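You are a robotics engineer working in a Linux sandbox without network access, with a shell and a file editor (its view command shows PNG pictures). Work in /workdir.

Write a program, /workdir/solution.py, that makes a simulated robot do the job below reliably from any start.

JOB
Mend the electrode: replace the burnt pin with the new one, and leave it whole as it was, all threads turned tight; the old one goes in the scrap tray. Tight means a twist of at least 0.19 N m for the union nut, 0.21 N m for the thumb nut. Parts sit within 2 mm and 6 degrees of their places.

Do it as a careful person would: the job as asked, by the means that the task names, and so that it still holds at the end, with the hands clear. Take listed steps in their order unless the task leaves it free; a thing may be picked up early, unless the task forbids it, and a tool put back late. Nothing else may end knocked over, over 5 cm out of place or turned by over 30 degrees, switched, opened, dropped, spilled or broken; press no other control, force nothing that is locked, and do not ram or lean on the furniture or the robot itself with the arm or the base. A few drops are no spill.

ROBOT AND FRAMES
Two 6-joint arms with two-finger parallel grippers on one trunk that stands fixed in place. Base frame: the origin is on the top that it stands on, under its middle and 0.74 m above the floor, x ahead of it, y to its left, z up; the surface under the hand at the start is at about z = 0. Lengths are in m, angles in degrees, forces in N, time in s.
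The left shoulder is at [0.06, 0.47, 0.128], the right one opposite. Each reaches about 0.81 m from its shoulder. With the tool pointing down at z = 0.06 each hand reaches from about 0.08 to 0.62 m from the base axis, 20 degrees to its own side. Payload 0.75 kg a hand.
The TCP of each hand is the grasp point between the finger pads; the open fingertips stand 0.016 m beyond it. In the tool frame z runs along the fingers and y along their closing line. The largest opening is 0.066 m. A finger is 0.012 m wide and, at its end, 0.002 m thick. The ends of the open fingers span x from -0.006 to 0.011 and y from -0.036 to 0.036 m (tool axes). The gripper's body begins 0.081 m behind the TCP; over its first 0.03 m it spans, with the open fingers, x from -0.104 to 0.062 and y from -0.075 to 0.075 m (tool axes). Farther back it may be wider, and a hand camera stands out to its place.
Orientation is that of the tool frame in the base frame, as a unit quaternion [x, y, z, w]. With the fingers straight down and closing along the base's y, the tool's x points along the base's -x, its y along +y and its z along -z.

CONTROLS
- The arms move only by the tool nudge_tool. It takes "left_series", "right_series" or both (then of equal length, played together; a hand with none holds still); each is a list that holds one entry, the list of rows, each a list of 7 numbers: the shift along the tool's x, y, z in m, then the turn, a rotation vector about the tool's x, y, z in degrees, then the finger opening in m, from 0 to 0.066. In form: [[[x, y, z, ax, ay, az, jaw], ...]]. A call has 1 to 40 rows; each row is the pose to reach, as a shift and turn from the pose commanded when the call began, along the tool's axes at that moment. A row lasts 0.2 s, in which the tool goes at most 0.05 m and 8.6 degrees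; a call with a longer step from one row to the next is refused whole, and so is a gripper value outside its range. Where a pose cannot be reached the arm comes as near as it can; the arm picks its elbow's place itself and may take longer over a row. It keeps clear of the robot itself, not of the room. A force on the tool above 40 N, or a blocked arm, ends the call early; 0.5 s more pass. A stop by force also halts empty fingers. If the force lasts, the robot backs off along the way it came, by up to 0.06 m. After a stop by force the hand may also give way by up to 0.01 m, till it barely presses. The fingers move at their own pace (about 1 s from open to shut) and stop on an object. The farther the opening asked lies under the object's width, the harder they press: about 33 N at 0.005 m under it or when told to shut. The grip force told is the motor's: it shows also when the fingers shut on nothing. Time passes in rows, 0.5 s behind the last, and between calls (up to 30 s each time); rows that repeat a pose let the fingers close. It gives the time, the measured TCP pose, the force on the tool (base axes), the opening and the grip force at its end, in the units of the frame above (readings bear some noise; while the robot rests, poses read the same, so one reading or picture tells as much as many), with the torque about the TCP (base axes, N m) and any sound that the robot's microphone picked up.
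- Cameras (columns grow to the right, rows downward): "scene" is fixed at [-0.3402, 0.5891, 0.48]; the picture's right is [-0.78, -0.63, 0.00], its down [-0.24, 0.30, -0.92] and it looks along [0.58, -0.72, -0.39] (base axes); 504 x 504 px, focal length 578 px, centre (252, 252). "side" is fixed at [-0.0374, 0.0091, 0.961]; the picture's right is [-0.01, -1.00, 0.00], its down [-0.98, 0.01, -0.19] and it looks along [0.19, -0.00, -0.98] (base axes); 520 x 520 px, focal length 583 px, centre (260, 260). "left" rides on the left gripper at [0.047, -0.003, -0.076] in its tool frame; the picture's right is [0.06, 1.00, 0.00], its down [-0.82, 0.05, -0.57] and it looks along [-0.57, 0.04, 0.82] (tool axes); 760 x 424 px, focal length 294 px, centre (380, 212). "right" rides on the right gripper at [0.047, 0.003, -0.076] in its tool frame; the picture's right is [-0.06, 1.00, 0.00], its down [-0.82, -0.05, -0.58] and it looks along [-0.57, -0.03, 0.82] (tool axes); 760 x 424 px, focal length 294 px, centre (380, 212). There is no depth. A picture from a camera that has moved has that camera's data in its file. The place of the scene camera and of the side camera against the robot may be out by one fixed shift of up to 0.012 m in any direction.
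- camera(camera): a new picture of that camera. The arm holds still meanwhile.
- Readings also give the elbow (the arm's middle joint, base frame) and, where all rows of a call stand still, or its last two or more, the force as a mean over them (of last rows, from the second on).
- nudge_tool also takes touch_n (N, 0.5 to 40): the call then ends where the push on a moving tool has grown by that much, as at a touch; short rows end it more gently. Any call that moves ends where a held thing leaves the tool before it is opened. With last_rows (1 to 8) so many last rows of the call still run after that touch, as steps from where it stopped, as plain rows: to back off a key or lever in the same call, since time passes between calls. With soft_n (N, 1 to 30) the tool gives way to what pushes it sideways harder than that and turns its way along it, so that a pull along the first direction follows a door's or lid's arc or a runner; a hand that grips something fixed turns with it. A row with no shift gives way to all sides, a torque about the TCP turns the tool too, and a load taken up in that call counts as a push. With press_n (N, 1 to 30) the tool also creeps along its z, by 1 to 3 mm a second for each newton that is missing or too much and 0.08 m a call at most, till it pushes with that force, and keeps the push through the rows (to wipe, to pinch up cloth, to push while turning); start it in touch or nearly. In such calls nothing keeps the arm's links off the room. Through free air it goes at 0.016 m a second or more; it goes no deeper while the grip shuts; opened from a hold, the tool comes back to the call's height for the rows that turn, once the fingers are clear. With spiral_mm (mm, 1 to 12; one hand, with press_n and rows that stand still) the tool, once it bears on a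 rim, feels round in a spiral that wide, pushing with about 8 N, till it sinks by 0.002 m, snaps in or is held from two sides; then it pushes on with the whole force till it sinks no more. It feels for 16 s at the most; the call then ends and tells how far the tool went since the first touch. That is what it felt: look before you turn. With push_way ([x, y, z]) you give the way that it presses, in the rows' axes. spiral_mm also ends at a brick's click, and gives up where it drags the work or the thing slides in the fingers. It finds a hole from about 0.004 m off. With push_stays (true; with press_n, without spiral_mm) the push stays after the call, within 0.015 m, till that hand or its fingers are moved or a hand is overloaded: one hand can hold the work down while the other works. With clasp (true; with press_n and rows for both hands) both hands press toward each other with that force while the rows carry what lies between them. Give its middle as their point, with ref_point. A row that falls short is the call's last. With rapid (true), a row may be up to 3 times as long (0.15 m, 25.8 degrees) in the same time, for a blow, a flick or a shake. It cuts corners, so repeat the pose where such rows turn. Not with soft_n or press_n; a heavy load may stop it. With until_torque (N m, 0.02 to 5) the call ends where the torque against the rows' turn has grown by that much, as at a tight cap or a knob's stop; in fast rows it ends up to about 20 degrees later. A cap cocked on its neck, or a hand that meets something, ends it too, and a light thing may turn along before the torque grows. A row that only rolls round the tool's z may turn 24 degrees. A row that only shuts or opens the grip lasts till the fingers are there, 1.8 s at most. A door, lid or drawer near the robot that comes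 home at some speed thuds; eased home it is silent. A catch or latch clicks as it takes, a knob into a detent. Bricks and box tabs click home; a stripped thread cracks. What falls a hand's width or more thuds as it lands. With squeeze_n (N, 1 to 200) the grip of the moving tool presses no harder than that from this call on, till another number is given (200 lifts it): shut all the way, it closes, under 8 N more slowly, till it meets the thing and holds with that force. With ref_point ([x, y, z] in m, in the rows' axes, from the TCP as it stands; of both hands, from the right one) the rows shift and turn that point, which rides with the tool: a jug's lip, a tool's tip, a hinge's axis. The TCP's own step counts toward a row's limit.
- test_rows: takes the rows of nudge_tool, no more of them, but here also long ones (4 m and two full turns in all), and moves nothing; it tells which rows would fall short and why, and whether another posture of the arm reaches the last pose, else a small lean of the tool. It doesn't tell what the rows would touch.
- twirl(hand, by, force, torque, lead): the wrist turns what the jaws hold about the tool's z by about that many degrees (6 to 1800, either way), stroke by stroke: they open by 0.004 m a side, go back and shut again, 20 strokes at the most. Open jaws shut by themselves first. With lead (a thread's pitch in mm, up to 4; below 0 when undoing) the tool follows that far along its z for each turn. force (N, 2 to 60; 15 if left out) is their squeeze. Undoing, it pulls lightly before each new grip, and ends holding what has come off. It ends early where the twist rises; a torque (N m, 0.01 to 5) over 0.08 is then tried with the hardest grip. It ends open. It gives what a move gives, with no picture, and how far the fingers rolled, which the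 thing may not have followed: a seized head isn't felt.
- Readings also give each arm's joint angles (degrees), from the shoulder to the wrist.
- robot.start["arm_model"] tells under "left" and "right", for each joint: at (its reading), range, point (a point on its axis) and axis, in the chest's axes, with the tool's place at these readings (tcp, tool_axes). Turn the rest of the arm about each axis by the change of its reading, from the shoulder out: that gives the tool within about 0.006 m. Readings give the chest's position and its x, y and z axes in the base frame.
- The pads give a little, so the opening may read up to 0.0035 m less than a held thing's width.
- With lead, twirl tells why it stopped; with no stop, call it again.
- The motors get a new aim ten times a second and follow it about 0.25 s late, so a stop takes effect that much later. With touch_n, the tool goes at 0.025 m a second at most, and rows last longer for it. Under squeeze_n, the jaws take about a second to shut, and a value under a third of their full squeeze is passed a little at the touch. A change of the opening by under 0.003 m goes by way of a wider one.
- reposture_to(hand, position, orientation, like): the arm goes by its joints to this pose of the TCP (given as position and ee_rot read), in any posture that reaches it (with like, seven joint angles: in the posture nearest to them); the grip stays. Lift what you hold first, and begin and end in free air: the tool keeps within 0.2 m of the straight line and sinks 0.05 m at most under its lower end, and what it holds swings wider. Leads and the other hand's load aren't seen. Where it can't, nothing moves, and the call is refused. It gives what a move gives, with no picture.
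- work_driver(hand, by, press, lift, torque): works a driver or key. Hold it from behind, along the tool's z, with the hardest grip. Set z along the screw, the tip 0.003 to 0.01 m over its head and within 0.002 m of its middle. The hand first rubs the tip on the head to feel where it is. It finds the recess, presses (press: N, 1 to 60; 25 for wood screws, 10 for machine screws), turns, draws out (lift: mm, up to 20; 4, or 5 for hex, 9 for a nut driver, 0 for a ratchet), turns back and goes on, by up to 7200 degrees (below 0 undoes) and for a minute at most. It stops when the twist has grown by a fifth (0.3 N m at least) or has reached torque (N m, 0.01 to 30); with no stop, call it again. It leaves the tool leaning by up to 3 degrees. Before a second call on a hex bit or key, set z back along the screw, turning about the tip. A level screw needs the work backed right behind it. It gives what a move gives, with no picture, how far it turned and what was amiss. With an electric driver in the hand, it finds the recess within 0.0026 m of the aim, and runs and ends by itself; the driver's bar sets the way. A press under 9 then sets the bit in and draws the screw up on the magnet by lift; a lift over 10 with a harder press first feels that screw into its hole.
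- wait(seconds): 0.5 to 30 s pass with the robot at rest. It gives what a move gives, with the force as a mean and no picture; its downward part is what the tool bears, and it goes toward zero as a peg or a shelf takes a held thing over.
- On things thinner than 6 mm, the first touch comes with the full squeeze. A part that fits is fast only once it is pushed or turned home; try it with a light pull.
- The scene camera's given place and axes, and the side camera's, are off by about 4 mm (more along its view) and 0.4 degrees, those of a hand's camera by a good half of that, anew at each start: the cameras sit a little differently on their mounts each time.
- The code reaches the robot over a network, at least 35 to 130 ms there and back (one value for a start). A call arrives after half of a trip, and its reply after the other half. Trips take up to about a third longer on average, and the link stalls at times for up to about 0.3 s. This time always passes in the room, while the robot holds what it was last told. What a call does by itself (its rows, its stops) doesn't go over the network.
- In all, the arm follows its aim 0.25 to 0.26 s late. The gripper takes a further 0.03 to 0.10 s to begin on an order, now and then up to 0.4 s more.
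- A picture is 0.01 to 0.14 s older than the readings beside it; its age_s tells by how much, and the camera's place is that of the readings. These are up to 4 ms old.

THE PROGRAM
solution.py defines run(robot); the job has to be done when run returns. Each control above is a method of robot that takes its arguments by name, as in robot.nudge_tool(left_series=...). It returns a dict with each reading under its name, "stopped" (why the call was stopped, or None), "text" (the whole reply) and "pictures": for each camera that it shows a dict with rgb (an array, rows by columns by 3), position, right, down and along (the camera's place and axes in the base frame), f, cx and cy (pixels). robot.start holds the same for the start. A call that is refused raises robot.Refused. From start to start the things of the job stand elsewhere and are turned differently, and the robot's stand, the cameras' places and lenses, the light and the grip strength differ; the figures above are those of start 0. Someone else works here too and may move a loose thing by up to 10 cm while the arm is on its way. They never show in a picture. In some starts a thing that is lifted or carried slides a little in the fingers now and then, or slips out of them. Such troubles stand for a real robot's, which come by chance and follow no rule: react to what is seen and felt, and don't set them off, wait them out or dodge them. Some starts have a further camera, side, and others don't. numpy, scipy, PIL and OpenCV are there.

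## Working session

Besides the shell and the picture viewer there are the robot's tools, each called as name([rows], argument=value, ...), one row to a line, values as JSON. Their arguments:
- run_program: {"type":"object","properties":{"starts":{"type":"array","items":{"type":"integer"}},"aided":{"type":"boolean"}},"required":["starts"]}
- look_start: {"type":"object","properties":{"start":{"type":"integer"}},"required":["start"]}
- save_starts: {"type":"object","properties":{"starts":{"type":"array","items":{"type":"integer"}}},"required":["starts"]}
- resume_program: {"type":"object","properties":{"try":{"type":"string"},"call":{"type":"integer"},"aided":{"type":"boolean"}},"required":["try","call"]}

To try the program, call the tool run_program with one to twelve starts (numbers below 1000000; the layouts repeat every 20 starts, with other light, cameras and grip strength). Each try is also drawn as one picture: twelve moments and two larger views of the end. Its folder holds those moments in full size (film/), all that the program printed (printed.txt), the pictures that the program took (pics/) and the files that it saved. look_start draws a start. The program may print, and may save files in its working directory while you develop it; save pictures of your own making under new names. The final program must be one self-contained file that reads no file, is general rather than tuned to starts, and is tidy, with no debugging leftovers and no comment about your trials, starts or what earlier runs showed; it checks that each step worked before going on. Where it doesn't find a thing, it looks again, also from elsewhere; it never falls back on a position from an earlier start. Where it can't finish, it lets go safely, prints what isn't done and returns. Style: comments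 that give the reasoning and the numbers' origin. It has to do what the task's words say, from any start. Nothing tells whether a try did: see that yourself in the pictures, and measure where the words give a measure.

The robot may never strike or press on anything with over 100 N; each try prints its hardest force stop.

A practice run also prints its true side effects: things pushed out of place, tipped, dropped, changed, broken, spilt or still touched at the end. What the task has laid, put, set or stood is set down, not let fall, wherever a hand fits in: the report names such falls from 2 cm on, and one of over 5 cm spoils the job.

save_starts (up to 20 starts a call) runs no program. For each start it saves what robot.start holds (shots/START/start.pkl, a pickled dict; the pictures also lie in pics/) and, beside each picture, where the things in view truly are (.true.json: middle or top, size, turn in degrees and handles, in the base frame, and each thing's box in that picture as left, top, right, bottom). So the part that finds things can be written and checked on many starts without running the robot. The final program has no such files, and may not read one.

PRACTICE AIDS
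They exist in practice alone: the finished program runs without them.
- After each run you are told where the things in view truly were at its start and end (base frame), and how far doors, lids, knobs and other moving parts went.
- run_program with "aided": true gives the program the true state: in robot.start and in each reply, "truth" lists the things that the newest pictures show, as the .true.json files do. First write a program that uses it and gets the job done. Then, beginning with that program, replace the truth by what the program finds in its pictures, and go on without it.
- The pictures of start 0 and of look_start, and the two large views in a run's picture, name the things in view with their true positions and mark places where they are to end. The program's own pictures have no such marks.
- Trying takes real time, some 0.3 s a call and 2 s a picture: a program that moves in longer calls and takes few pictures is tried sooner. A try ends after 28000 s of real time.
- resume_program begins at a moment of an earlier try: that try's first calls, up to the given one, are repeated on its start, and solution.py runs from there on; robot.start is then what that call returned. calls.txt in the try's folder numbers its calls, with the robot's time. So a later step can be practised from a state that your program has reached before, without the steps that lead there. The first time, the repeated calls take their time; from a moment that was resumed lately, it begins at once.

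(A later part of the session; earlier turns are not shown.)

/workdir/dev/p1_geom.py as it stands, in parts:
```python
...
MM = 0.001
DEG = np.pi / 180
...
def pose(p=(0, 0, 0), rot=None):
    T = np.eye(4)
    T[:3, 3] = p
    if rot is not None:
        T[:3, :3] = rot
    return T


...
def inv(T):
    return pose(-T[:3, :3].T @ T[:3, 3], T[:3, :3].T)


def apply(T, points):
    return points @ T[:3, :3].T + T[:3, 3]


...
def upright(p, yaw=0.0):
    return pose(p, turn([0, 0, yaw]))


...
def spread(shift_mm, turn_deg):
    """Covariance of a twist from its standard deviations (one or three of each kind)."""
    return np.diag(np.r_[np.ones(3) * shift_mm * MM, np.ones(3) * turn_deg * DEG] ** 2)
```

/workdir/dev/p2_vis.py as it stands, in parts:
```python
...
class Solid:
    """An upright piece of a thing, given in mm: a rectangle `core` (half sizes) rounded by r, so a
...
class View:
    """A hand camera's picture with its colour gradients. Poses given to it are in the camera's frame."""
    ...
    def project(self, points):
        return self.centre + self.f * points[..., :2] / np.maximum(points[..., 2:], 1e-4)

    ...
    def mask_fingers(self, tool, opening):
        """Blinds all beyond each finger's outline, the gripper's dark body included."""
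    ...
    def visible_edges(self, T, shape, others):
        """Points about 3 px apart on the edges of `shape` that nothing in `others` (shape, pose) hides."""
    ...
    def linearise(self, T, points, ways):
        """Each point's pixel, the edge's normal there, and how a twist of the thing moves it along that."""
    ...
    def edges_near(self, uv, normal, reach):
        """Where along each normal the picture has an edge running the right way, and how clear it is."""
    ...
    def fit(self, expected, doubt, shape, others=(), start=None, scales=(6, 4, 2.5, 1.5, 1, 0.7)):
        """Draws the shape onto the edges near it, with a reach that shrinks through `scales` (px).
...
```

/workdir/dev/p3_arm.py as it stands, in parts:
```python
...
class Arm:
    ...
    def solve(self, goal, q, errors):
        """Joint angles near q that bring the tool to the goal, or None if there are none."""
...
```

resume_program(try="009_start0", call=268, aided=true)

```text
start 0: the program ran to its end; ended at 857 s after 205 calls; force stops 0; side effects: none; picture: runs/011_start0/film.png
truly, at the start (base frame, m): new pin middle [0.21, -0.19, 0.037], turned -90.0 degrees; copper electrode face middle [0.15, 0.0, 0.074], turned -90.0 degrees; spatter guard middle [0.15, 0.0, 0.077], turned -90.0 degrees; union nut middle [0.15, 0.0, 0.061], turned -90.0 degrees; thumb nut middle [0.15, 0.058, 0.091], turned -90.0 degrees; thumb nut middle [0.15, -0.058, 0.091], turned -90.0 degrees; burnt pin middle [0.15, 0.0, 0.073], turned -90.0 degrees; scrap tray top [0.21, 0.26, 0.004], turned -87.0 degrees; leaflet middle [0.455, 0.018, 0.133], turned -79.0 degrees; scrap tray middle [0.21, 0.26, 0.014], turned -87.0 degrees
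truly, at the end (base frame, m): new pin middle [0.15, 0.0, 0.073], turned -90.0 degrees; copper electrode face middle [0.15, 0.0, 0.074], turned -90.0 degrees; spatter guard middle [0.041, -0.219, 0.005], turned -90.0 degrees; union nut middle [0.15, 0.0, 0.061], turned -113.0 degrees; thumb nut middle [0.132, -0.209, 0.009], turned 131.0 degrees; thumb nut middle [0.148, -0.12, 0.012], turned -143.0 degrees; burnt pin middle [0.021, -0.109, 0.033], turned -89.0 degrees; scrap tray top [0.21, 0.26, 0.004], turned -87.0 degrees; scrap tray middle [0.21, 0.26, 0.014], turned -87.0 degrees; leaflet middle [0.455, 0.018, 0.133], turned -79.0 degrees
 0.8] T [-0.24, -0.02, 0.02] o 41.2 33.0
442 789.8 right go [150.69  -0.05  74.68] tilt [ 0.03 -0.09] yaw -0.0 miss [-0.69  0.05  0.32] 0.11 F [2.9 5.3 1. ] T [-0.16, 0.03, 0.05] o 41.2 32.7
443 snap
444 791.8 right open [150.68   0.05  74.58] tilt [ 0.03 -0.09] yaw -0.0  F [0.8 5.6 1. ] T [-0.28, -0.05, 0.06] o 50.2 0.1
445 snap
{'name': 'union nut', 'centre': [0.15, 0.0, 0.066], 'size': [0.042, 0.042, 0.018], 'yaw': -117.0, 'tilt': 0, 'foot_top_z': [0.057, 0.075]}
452 802.1 right go [150.39  -0.74  75.17] tilt [ 0.03 -0.2 ] yaw -0.2 miss [-0.39  0.74 -0.17] 0.26 F [-1.6 -2.3 -1. ] T [-0.03, -0.06, 0.03] o 50.2 0.1
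checkpoint 452
454 run yaw -83.64 z 74.2 cmd lag 0.31 F [1.4 6.9 2.6] T [-0.36, 0.02, 0.1] 0.0408 32.3 []
{'name': 'union nut', 'centre': [0.15, 0.0, 0.064], 'size': [0.042, 0.042, 0.018], 'yaw': -75.0, 'tilt': 0, 'foot_top_z': [0.055, 0.073]}
457 run yaw -83.89 z 73.3 cmd lag 0.53 F [-1.9 -8.2  1. ] T [0.28, -0.03, 0.02] 0.0407 32.8 []
{'name': 'union nut', 'centre': [0.15, 0.0, 0.063], 'size': [0.042, 0.042, 0.018], 'yaw': -34.0, 'tilt': 0, 'foot_top_z': [0.054, 0.072]}
460 run yaw -84.21 z 72.3 cmd lag 0.39 F [1.1 5.3 1. ] T [-0.38, 0.26, 0.06] 0.0415 33.1 []
{'name': 'union nut', 'centre': [0.15, 0.0, 0.062], 'size': [0.042, 0.042, 0.018], 'yaw': 6.0, 'tilt': 0, 'foot_top_z': [0.053, 0.071]}
463 STOPPED nudge_tool stopped in row 10 (right hand): the torque grew by the amount asked; the commanded pose is now the measured one
463 run yaw 130.35 z 72.0 cmd lag 0.0 F [2.  5.1 1.7] T [-0.26, 0.02, -0.08] 0.0403 32.2 []
{'name': 'union nut', 'centre': [0.15, 0.0, 0.061], 'size': [0.042, 0.042, 0.018], 'yaw': -96.0, 'tilt': 0, 'foot_top_z': [0.052, 0.07]}
465 -3 yaw 129.33 z 72.0 cmd lag 1.91 F [-0.2 -0.5 -0.6] T [0.19, 0.26, 0.18] 0.0402 32.0 []
466 -3 yaw 126.41 z 72.0 cmd lag 2.0 F [ 0.3 -0.5  0.6] T [-0.05, 0.37, 0.19] 0.0402 32.7 []
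467 -3 yaw 123.74 z 72.0 cmd lag 2.38 F [-1.1 -6.5 -1. ] T [0.17, 0.18, 0.25] 0.0402 32.3 []
468 -3 yaw 121.12 z 72.0 cmd lag 2.77 F [2.3 9.8 2.5] T [-0.46, 0.09, 0.31] 0.0402 32.1 []
469 -3 yaw 118.35 z 71.9 cmd lag 2.95 F [2.2 9.1 3.7] T [-0.39, 0.08, 0.37] 0.0402 33.0 []
470 -3 yaw 115.33 z 71.9 cmd lag 2.86 F [ 1.  -0.5 -0.5] T [-0.02, 0.31, 0.35] 0.0402 32.0 []
471 -3 yaw 112.75 z 71.9 cmd lag 3.32 F [2.4 9.1 0.9] T [-0.39, 0.1, 0.46] 0.0402 32.4 []
473 snap
{'name': 'union nut', 'centre': [0.15, 0.0, 0.061], 'size': [0.042, 0.042, 0.018], 'yaw': -113.0, 'tilt': 0, 'foot_top_z': [0.052, 0.07]}
checkpoint 473
```

```bash
cd /workdir/runs/011_start0; grep -E "shut|open|STOP|name" printed.txt | cut -c1-150 | head -24; grep -B2 -E "open" printed.txt | grep go | cut -c1-150; python3 - <<'E'
import pickle,cv2,numpy as np
log,V=pickle.load(open('log.pkl','rb'))
print([v[0] for v in V])
ims=[]
for v in V:
    im=cv2.resize(v[2][10:270,300:470,::-1],None,fx=1.05,fy=1.05); cv2.putText(im,str(v[0]),(2,12),0,.45,(0,255,255)); ims.append(im)
while len(ims)%9: ims.append(ims[0]*0)
cv2.imwrite('/tmp/m.png',np.vstack([np.hstack(ims[i:i+9]) for i in range(0,len(ims),9)]))
E
```

```text
284 543.9 right shut [149.77  -0.32  77.84] tilt [-0.01  0.02] yaw -0.1  F [-1.6 -3.6 -0.1] T [0.03, -0.06, 0.07] o 14.8 32.4
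312 588.5 right shut [150.15  -0.29  97.53] tilt [ 0.02 -0.01] yaw -0.1  F [-1.7 -5.3  0. ] T [0.1, -0.13, -0.01] o 8.6 33.0
346 643.4 right shut [ 209.52 -189.71   62.19] tilt [-0.21  0.1 ] yaw 0.1  F [ 0.6  2.1 -1.1] T [-0.16, 0.05, 0.03] o 8.6 33.6
360 663.3 right open [149.84  -0.6  100.01] tilt [0.27 0.01] yaw -0.0  F [ 0.2 -2.3 -1.5] T [0.27, 0.02, -0.03] o 24.5 0.2
{'name': 'new pin', 'centre': [0.15, 0.0, 0.073], 'size': [0.016, 0.016, 0.066], 'yaw': -90.0, 'tilt': 0, 'foot_top_z': [0.04, 0.106]}
376 686.4 right shut [ 210.07 -119.57   27.46] tilt [-0.07 -0.18] yaw -0.3  F [ 0.8  1.4 -0.1] T [0.24, -0.11, -0.01] o 14.8 33.3
392 710.0 right open [149.76   0.24  79.66] tilt [0.04 0.02] yaw 0.1  F [-1.2 -3.6  1.1] T [-0.26, -0.06, 0.0] o 29.8 0.0
{'name': 'insulating sleeve', 'centre': [0.15, 0.0, 0.062], 'size': [0.016, 0.016, 0.024], 'yaw': -88.0, 'tilt': 0, 'foot_top_z': [0.05, 0.074]}
407 733.0 right shut [ 207.86 -277.27   31.38] tilt [-0.12  0.01] yaw -0.2  F [2.  0.9 0.3] T [-0.17, 0.25, -0.03] o 23.2 32.6
418 750.7 right open [150.59   1.46  92.82] tilt [0.27 0.13] yaw 0.2  F [0.8 2.8 1.8] T [-0.28, -0.05, 0.03] o 40.2 0.1
{'name': 'copper electrode face', 'centre': [0.15, 0.001, 0.074], 'size': [0.03, 0.03, 0.028], 'yaw': -90.0, 'tilt': 0, 'foot_top_z': [0.06, 0.088]}
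428 767.1 right shut [ 131.07 -278.82   18.76] tilt [-0.01  0.02] yaw 0.1  F [-2.4  0.   0.3] T [0.21, -0.18, 0.04] o 41.2 32.7
444 791.8 right open [150.68   0.05  74.58] tilt [ 0.03 -0.09] yaw -0.0  F [0.8 5.6 1. ] T [-0.28, -0.05, 0.06] o 50.2 0.1
{'name': 'union nut', 'centre': [0.15, 0.0, 0.066], 'size': [0.042, 0.042, 0.018], 'yaw': -117.0, 'tilt': 0, 'foot_top_z': [0.057, 0.075]}
{'name': 'union nut', 'centre': [0.15, 0.0, 0.064], 'size': [0.042, 0.042, 0.018], 'yaw': -75.0, 'tilt': 0, 'foot_top_z': [0.055, 0.073]}
{'name': 'union nut', 'centre': [0.15, 0.0, 0.063], 'size': [0.042, 0.042, 0.018], 'yaw': -34.0, 'tilt': 0, 'foot_top_z': [0.054, 0.072]}
{'name': 'union nut', 'centre': [0.15, 0.0, 0.062], 'size': [0.042, 0.042, 0.018], 'yaw': 6.0, 'tilt': 0, 'foot_top_z': [0.053, 0.071]}
463 STOPPED nudge_tool stopped in row 10 (right hand): the torque grew by the amount asked; the commanded pose is now the measured one
{'name': 'union nut', 'centre': [0.15, 0.0, 0.061], 'size': [0.042, 0.042, 0.018], 'yaw': -96.0, 'tilt': 0, 'foot_top_z': [0.052, 0.07]}
{'name': 'union nut', 'centre': [0.15, 0.0, 0.061], 'size': [0.042, 0.042, 0.018], 'yaw': -113.0, 'tilt': 0, 'foot_top_z': [0.052, 0.07]}
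358 661.7 right go [149.44  -0.31 100.01] tilt [0.15 0.12] yaw -0.1 miss [ 0.56  0.31 -2.01] 0.23 F [-1.  -2.3 -1. ] T [0.22, 0.08, -0.01] o 8.5 32.7
390 708.4 right go [149.56  -0.35  79.85] tilt [ 0.04 -0.1 ] yaw 0.1 miss [ 0.44  0.35 -1.85] 0.18 F [ -3.2 -12.1  -1.8] T [0.13, -0.07, -0.02] o 14.8
416 748.7 right go [150.59   1.27  92.93] tilt [0.38 0.13] yaw 0.4 miss [-0.59 -1.27 -1.93] 0.54 F [1.2 7.2 0.5] T [-0.15, -0.09, 0.0] o 23.2 33.0
442 789.8 right go [150.69  -0.05  74.68] tilt [ 0.03 -0.09] yaw -0.0 miss [-0.69  0.05  0.32] 0.11 F [2.9 5.3 1. ] T [-0.16, 0.03, 0.05] o 41.2 32.7
[276, 285, 287, 290, 296, 299, 301, 308, 313, 315, 318, 324, 327, 329, 331, 333, 343, 347, 349, 354, 359, 361, 363, 371, 377, 379, 385, 391, 393, 395, 403, 408, 410, 414, 417, 419, 421, 426, 429, 431, 437, 443, 445, 473]
```

View /tmp/m.png

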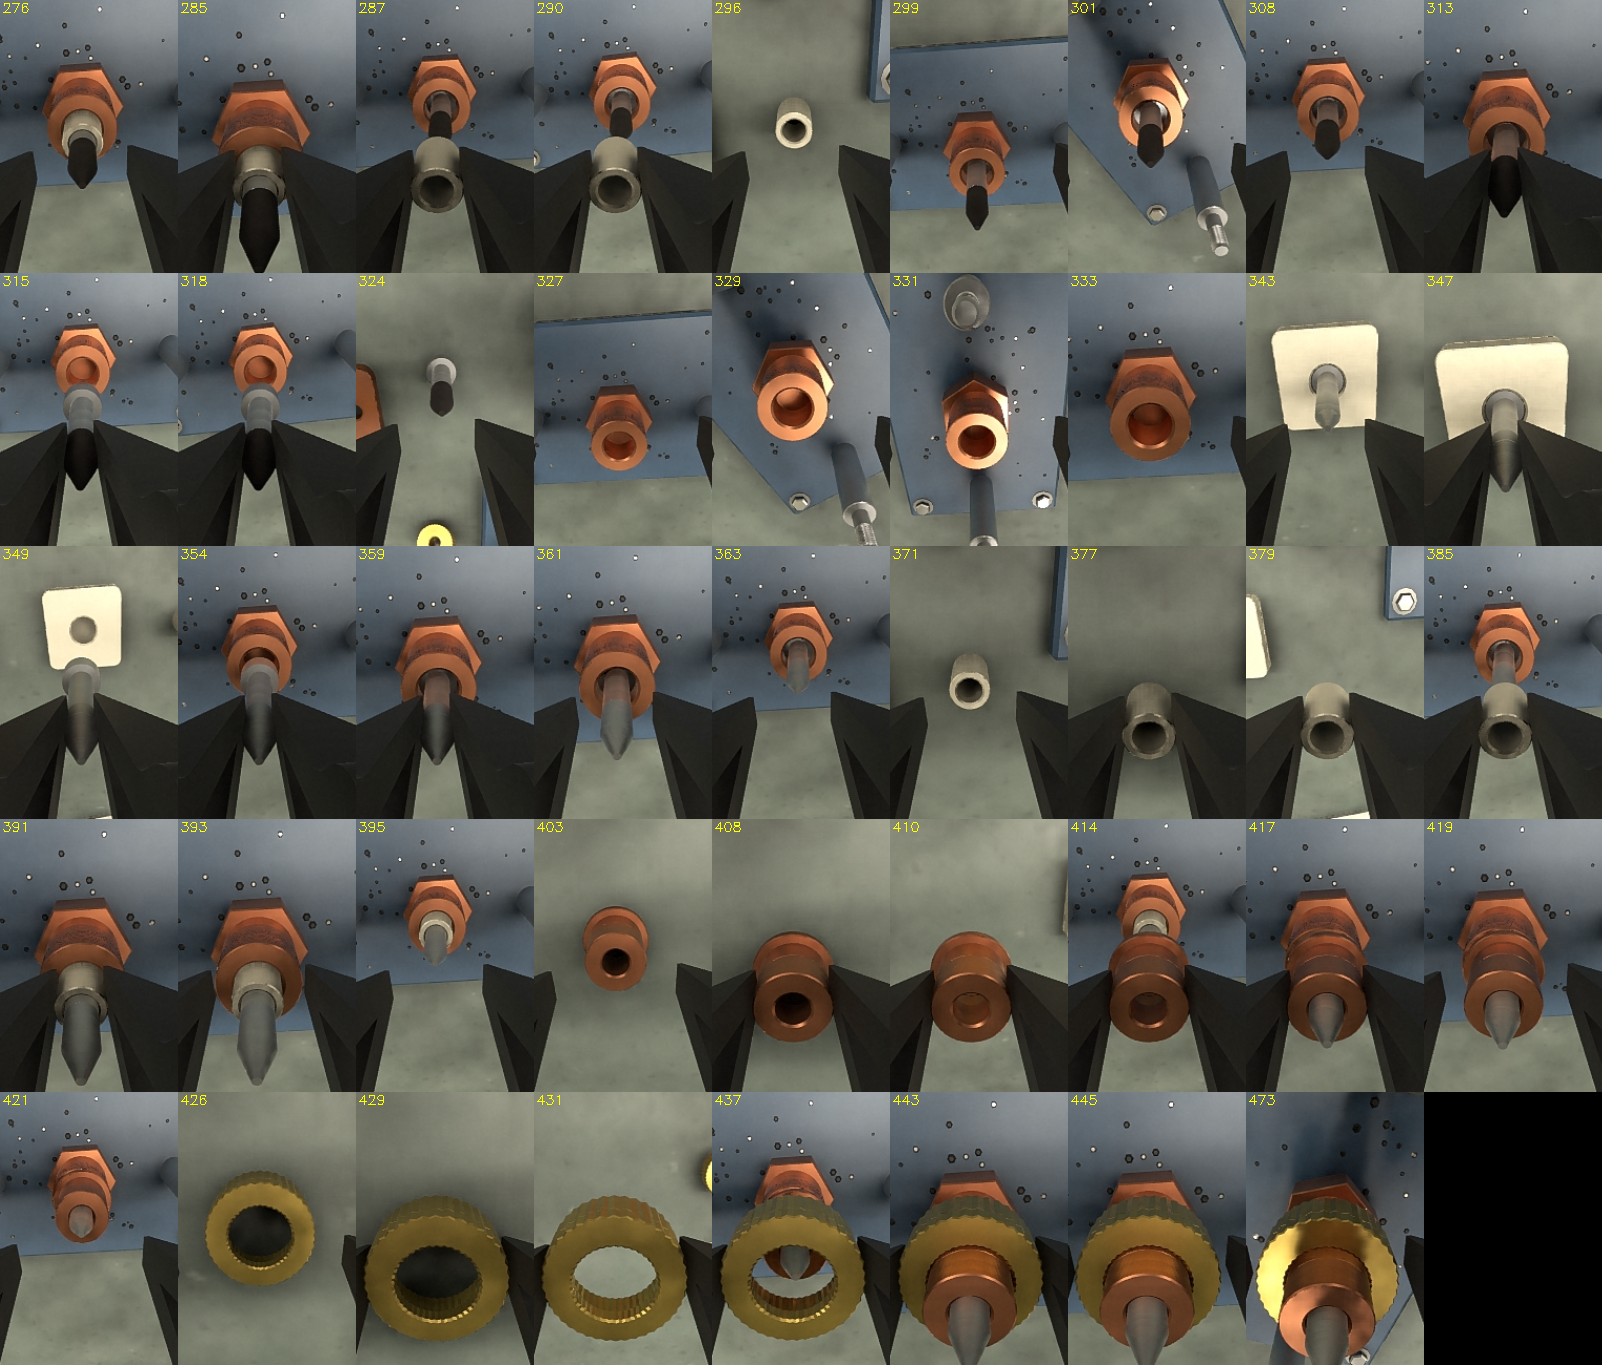

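```bash
cd /workdir; cat > dev/lib.py <<'E'
import pickle,sys,glob
import numpy as np
for f in sorted(glob.glob('/workdir/dev/p[0-9]_*.py')): exec(open(f).read())
np.set_printoptions(precision=2,suppress=True,linewidth=200)
def views(*runs):
    D={}
    for r in runs:
        for v in pickle.load(open(f'/workdir/runs/{r}/log.pkl','rb'))[1]: D[v[0]]=v
    return D
def mkview(v):
    w=View(dict(rgb=v[2],f=294.1,cx=380,cy=212)); w.mask_fingers(inv(v[6]),v[4]); return w
def crop(view,items,c,half=70,sc=3):
    im=cv2.resize(view.rgb[...,::-1],None,fx=sc,fy=sc,interpolation=cv2.INTER_CUBIC)
    for k,(shape,T) in enumerate(items):
        P,_=view.visible_edges(T,shape,[o for j,o in enumerate(items) if j!=k])
        for u in view.project(apply(T,P)): cv2.circle(im,tuple(((u+.5)*sc-.5).round().astype(int).tolist()),1,[(0,255,0),(255,0,255),(255,255,0),(0,255,255)][k%4],-1)
    im=np.pad(im,((half*sc*2,)*2,(half*sc*2,)*2,(0,0))); u,v=(np.clip(c,-half,[760+half,424+half]).astype(int)+2*half)*sc
    return im[v-half*sc:v+half*sc,u-half*sc:u+half*sc].copy()
def sheet(ims,cols,name='/tmp/m.png'):
    ims=list(ims)
    while len(ims)%cols: ims.append(ims[0]*0)
    cv2.imwrite(name,np.vstack([np.hstack(ims[i:i+cols]) for i in range(0,len(ims),cols)]))
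E
cat > dev/a10.py <<'E'
exec(open('/workdir/dev/lib.py').read())
D=views('008_start0','009_start0','011_start0')
J=upright([.15,0,0],-90*DEG)
def at(x,y,z): return inv(J)@upright([x,y,z])
BODY=[Solid(10,30,21,''),Solid(30,60,15,'th',holes=[(0,0,9)])]
PIN=[Solid(0,10,8,'tbs'),Solid(10,56,5,'s'),Solid(56,66,5,'st',r_top=1)]
SLEEVE=[Solid(0,24,8,'tbsh',holes=[(0,0,5.6)])]
FACE=[Solid(0,4,15,'tbs'),Solid(4,28,12,'tbsh',holes=[(0,0,6)])]
UNION=[Solid(0,18,20.7,'tbsh',holes=[(0,0,13)])]
jobs=dict(
 body=(BODY,[(n,at(.15,0,0)) for n in(327,329,331,333)]),
 pin=(PIN,[(324,at(.021,-.109,0)),(299,at(.15,0,.04)),(301,at(.15,0,.04)),(363,at(.15,0,.04)),(361,at(.15,0,.04))]),
 sleeve=(SLEEVE,[(296,at(.21,-.12,0)),(371,at(.21,-.12,0))]+[(n,at(.15,0,.05)) for n in(235,237,239,241,243,395)]),
 face=(FACE,[(n,at(.15,0,.06)) for n in(213,215,217,421)]+[(n,at(.208,-.277,0)) for n in(232,403,247,249)]),
 union=(UNION,[(n,at(.15,0,.052)) for n in(173,175,177,185)]+[(n,at(.131,-.279,0)) for n in(210,426,265,267)]))
ims=[]
for name,(shape,L) in jobs.items():
    rows={}
    for n,X in L:
        w=mkview(D[n]); T=D[n][5]@X
        oth=[(BODY,D[n][5])] if name!='body' and X[2,3]>.01 else []
        if name in('sleeve','face') and oth: oth.append((PIN,D[n][5]@at(.15,0,.04)))
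        if name=='union' and oth: oth.append((FACE,D[n][5]@at(.15,0,.06)))
        f=w.fit(T,spread([1.5,1.5,.3],.2),shape,oth,scales=(3,2,1.4,1,.7))
        im=crop(w,[(shape,f.T)],w.project(apply(f.T,np.array([0,0,shape[-1].z1*.6]))),half=48 if n not in(185,361) else 96,sc=2 if n not in(185,361) else 1); cv2.putText(im,f'{n} {f.share:.2f}',(2,12),0,.45,(0,255,255)); ims.append(im)
        P,W=w.visible_edges(f.T,shape,oth); uv,nm,Jm=w.linearise(f.T,P,W); where,clear=w.edges_near(uv,nm,5)
        vote=clear*np.exp(-.5*(where/1.3)**2); off=(vote*where).sum(1)/(vote.sum(1)+1e-9); hit=vote.sum(1)>.25
        r=np.hypot(P[:,0],P[:,1]); side=np.abs(W[:,2])>.5
        for p,rr,s,o,h,j in zip(P,r,side,off,hit,Jm):
            key=('side',round(rr*1000)) if s else (round(p[2]*1000,1),round(rr*1000,1))
            rows.setdefault(key,[]).append((h,o,(j[:2]@p[:2])/rr*MM,j[2]*MM))
    print(name)
    for k,v in rows.items():
        v=np.array(v); h=v[:,0]>0; A=v[h,2:]; x=np.linalg.solve(A.T@A+np.diag([.1,2]),A.T@v[h,1])
        print('  ',k,'n',len(v),'hit %.2f'%h.mean(),'dr,dz',x,'dr only %.2f'%((A[:,0]@v[h,1])/(A[:,0]@A[:,0]+.1)))
sheet(ims,8)
E
python3 dev/a10.py
```

```text
body
   (np.float64(60.0), np.float64(15.0)) n 264 hit 1.00 dr,dz [-0.12 -0.11] dr only -0.13
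   (np.float64(60.0), np.float64(9.0)) n 156 hit 0.94 dr,dz [-0.08 -0.09] dr only -0.08
pin
   (np.float64(10.0), np.float64(8.0)) n 56 hit 0.80 dr,dz [ 0.25 -0.32] dr only 0.23
   (np.float64(0.0), np.float64(8.0)) n 14 hit 0.86 dr,dz [-0.39 -0.  ] dr only -0.39
   ('side', 8) n 13 hit 1.00 dr,dz [ 0.19 -0.  ] dr only 0.19
   ('side', 5) n 382 hit 0.91 dr,dz [-0.01 -0.62] dr only -0.02
   (np.float64(66.0), np.float64(1.0)) n 24 hit 0.71 dr,dz [0.21 0.32] dr only 0.26
   ('side', 4) n 22 hit 1.00 dr,dz [-0.2 -0. ] dr only -0.20
   ('side', 3) n 18 hit 1.00 dr,dz [-0.01 -0.  ] dr only -0.01
   ('side', 2) n 22 hit 1.00 dr,dz [0.1 0. ] dr only 0.10
   ('side', 1) n 10 hit 1.00 dr,dz [0.2 0. ] dr only 0.21
sleeve
   (np.float64(24.0), np.float64(8.0)) n 228 hit 0.91 dr,dz [-0.02  0.01] dr only -0.02
   (np.float64(0.0), np.float64(8.0)) n 40 hit 0.95 dr,dz [0.05 0.51] dr only -0.03
   (np.float64(24.0), np.float64(5.6)) n 130 hit 1.00 dr,dz [-0.23 -0.4 ] dr only -0.19
   ('side', 8) n 231 hit 0.98 dr,dz [ 0.07 -0.  ] dr only 0.07
face
   (np.float64(4.0), np.float64(15.0)) n 285 hit 0.96 dr,dz [-0.22 -0.7 ] dr only -0.16
   (np.float64(0.0), np.float64(15.0)) n 136 hit 0.97 dr,dz [-0.33  0.17] dr only -0.36
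   ('side', 15) n 32 hit 0.97 dr,dz [-0.28  0.  ] dr only -0.28
   (np.float64(28.0), np.float64(12.0)) n 415 hit 0.99 dr,dz [-0.12 -0.31] dr only -0.13
   (np.float64(4.0), np.float64(12.0)) n 202 hit 0.92 dr,dz [-0.   -0.44] dr only 0.06
   (np.float64(28.0), np.float64(6.0)) n 164 hit 0.99 dr,dz [-0.29 -0.52] dr only -0.27
   ('side', 12) n 258 hit 0.95 dr,dz [-0.1 -0. ] dr only -0.10
union
   (np.float64(18.0), np.float64(20.7)) n 647 hit 1.00 dr,dz [-0.03 -0.09] dr only -0.03
   (np.float64(0.0), np.float64(20.7)) n 303 hit 0.91 dr,dz [ 0.06 -0.1 ] dr only 0.07
   (np.float64(18.0), np.float64(13.0)) n 343 hit 0.98 dr,dz [-0.27 -0.46] dr only -0.24
   ('side', 21) n 196 hit 0.95 dr,dz [-0.13 -0.  ] dr only -0.13
```

View /tmp/m.png

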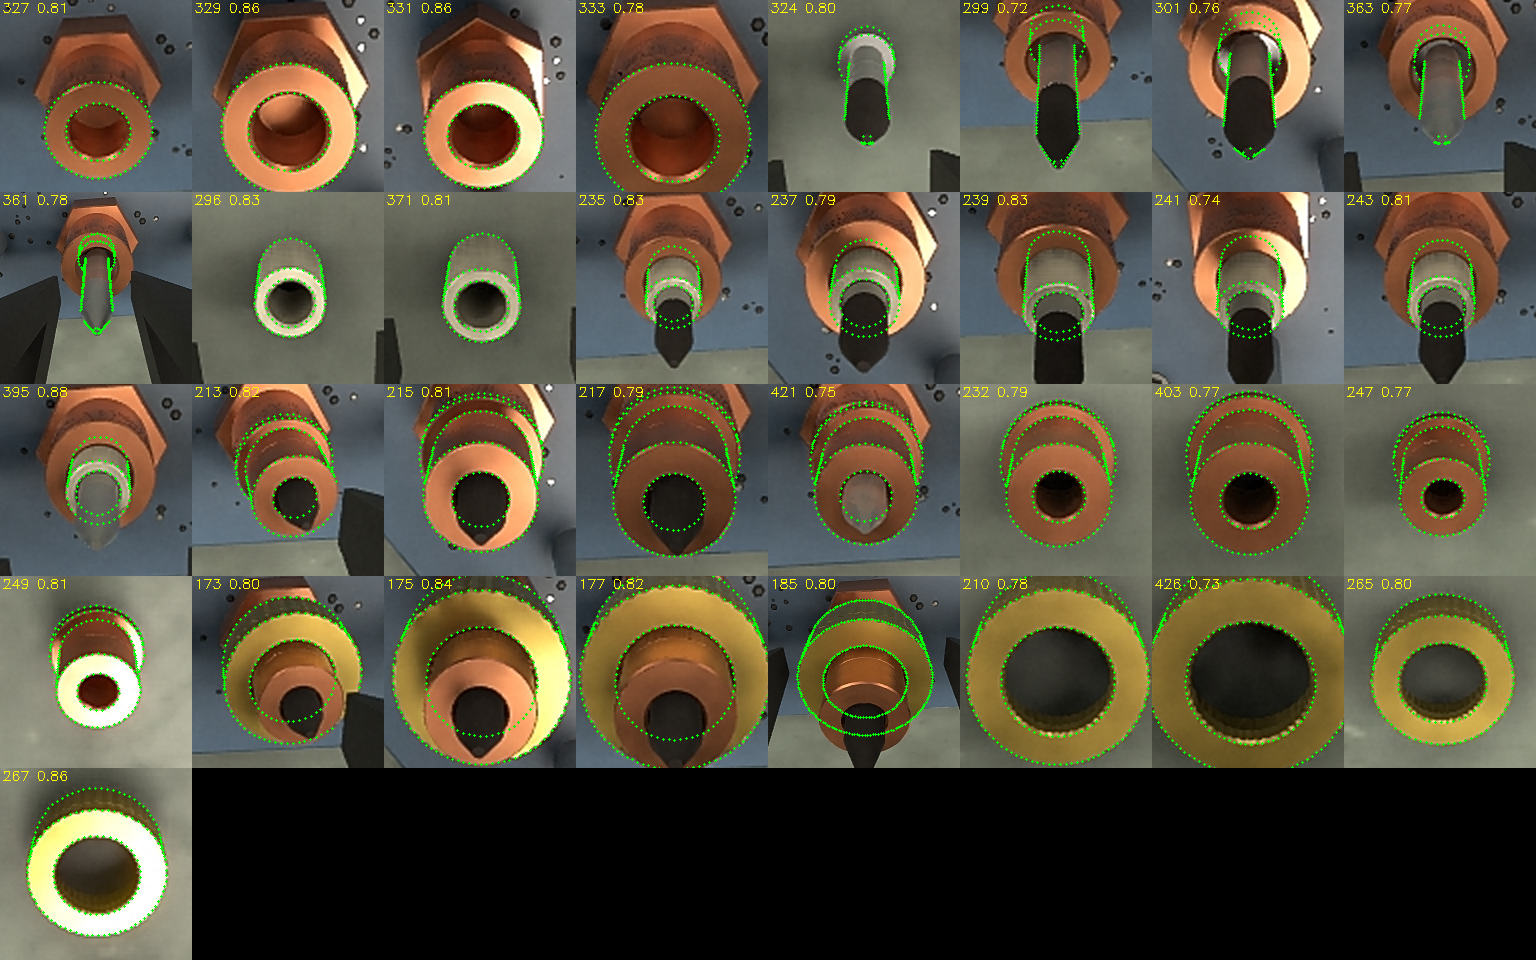

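```bash
cd /workdir; cat > dev/a11.py <<'E'
exec(open('/workdir/dev/lib.py').read())
D=views('008_start0','009_start0','011_start0')
J=upright([.15,0,0],-90*DEG)
def at(x,y,z,yaw=0): return inv(J)@upright([x,y,z],yaw*DEG)
ims=[]
def scan(name,mk,grid,L,X):
    best=[]
    W=[mkview(D[n]) for n in L]
    for g in grid:
        s=[w.fit(D[n][5]@X,spread([1.5,1.5,.01],[.01,.01,1]),mk(*g),scales=(2,1,.7)).share for w,n in zip(W,L)]
        best.append((np.mean(s),g))
    best.sort(reverse=True); print(name,best[:4]); g=best[0][1]
    for w,n in list(zip(W,L))[:4]:
        f=w.fit(D[n][5]@X,spread([1.5,1.5,.01],[.01,.01,1]),mk(*g),scales=(2,1,.7))
        ims.append(crop(w,[(mk(*g),f.T)],w.project(f.T[:3,3]),half=95,sc=2))
import itertools as it
scan('holder',lambda h,a,r:[Solid(0,h,r,'tbh',core=(a-r,a-r),holes=[(0,0,8.8)])],it.product((14,16,18,20),(23,24,25,26),(4,5,6)),(251,253,255,343,349,257),at(.21,-.19,0))
scan('tray',lambda h,d,r:[Solid(0,h,r,'t',core=(65-d-r,50-d-r))],it.product((26,27,28),(0,.7,1.5,3),(8,10,12,15)),(148,122,157,204),at(.21,.26,0,-87))
sheet(ims,4,'/tmp/m1.png')
ims=[]
for s in (0,1,5,7):
    st=pickle.load(open(f'shots/{s}/start.pkl','rb'))
    for c in ('scene','side'):
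        p=st['pictures'][c]; R=np.c_[p['right'],p['down'],p['along']]; w=View(p); T=inv(pose(p['position'],R))
        im=cv2.resize(p['rgb'][...,::-1],(400,400)); k=400/w.size[0]
        P=np.array([[x,0,z] for x in (0,-.05,-.1,-.15) for z in np.arange(0,.6,.05)])
        for u,q in zip(w.project(apply(T,P)),P): cv2.circle(im,tuple((u*k).round().astype(int).tolist()),2,[(0,255,0),(0,255,255),(255,0,255),(255,255,0)][int(round(-q[0]/.05))],-1)
        ims.append(im); print(s,c,np.round(p['position'],2))
sheet(ims,4,'/tmp/m2.png')
a,b=cv2.imread('/tmp/m1.png'),cv2.imread('/tmp/m2.png'); cv2.imwrite('/tmp/m.png',np.vstack([np.pad(a,((0,0),(0,80),(0,0))),b]))
E
python3 dev/a11.py
```

```text
holder [(np.float64(0.7848518403518893), (16, 25, 5)), (np.float64(0.7785933881967956), (16, 25, 4)), (np.float64(0.7750576628013964), (16, 25, 6)), (np.float64(0.773035241256408), (14, 25, 4))]
tray [(np.float64(0.8741245489840744), (27, 0, 8)), (np.float64(0.8737340785791049), (26, 0, 8)), (np.float64(0.8705270098545285), (28, 0, 8)), (np.float64(0.8661423448122402), (26, 0.7, 8))]
0 scene [-0.34  0.59  0.48]
0 side [-0.04  0.01  0.96]
1 scene [ 0.7  -0.55  0.49]
1 side [ 0.33 -0.04  1.02]
5 scene [ 0.93 -0.83  0.44]
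5 side [ 0.37 -0.1   0.96]
7 scene [-0.26 -0.6   0.39]
7 side [-0.14  0.24  0.91]
```

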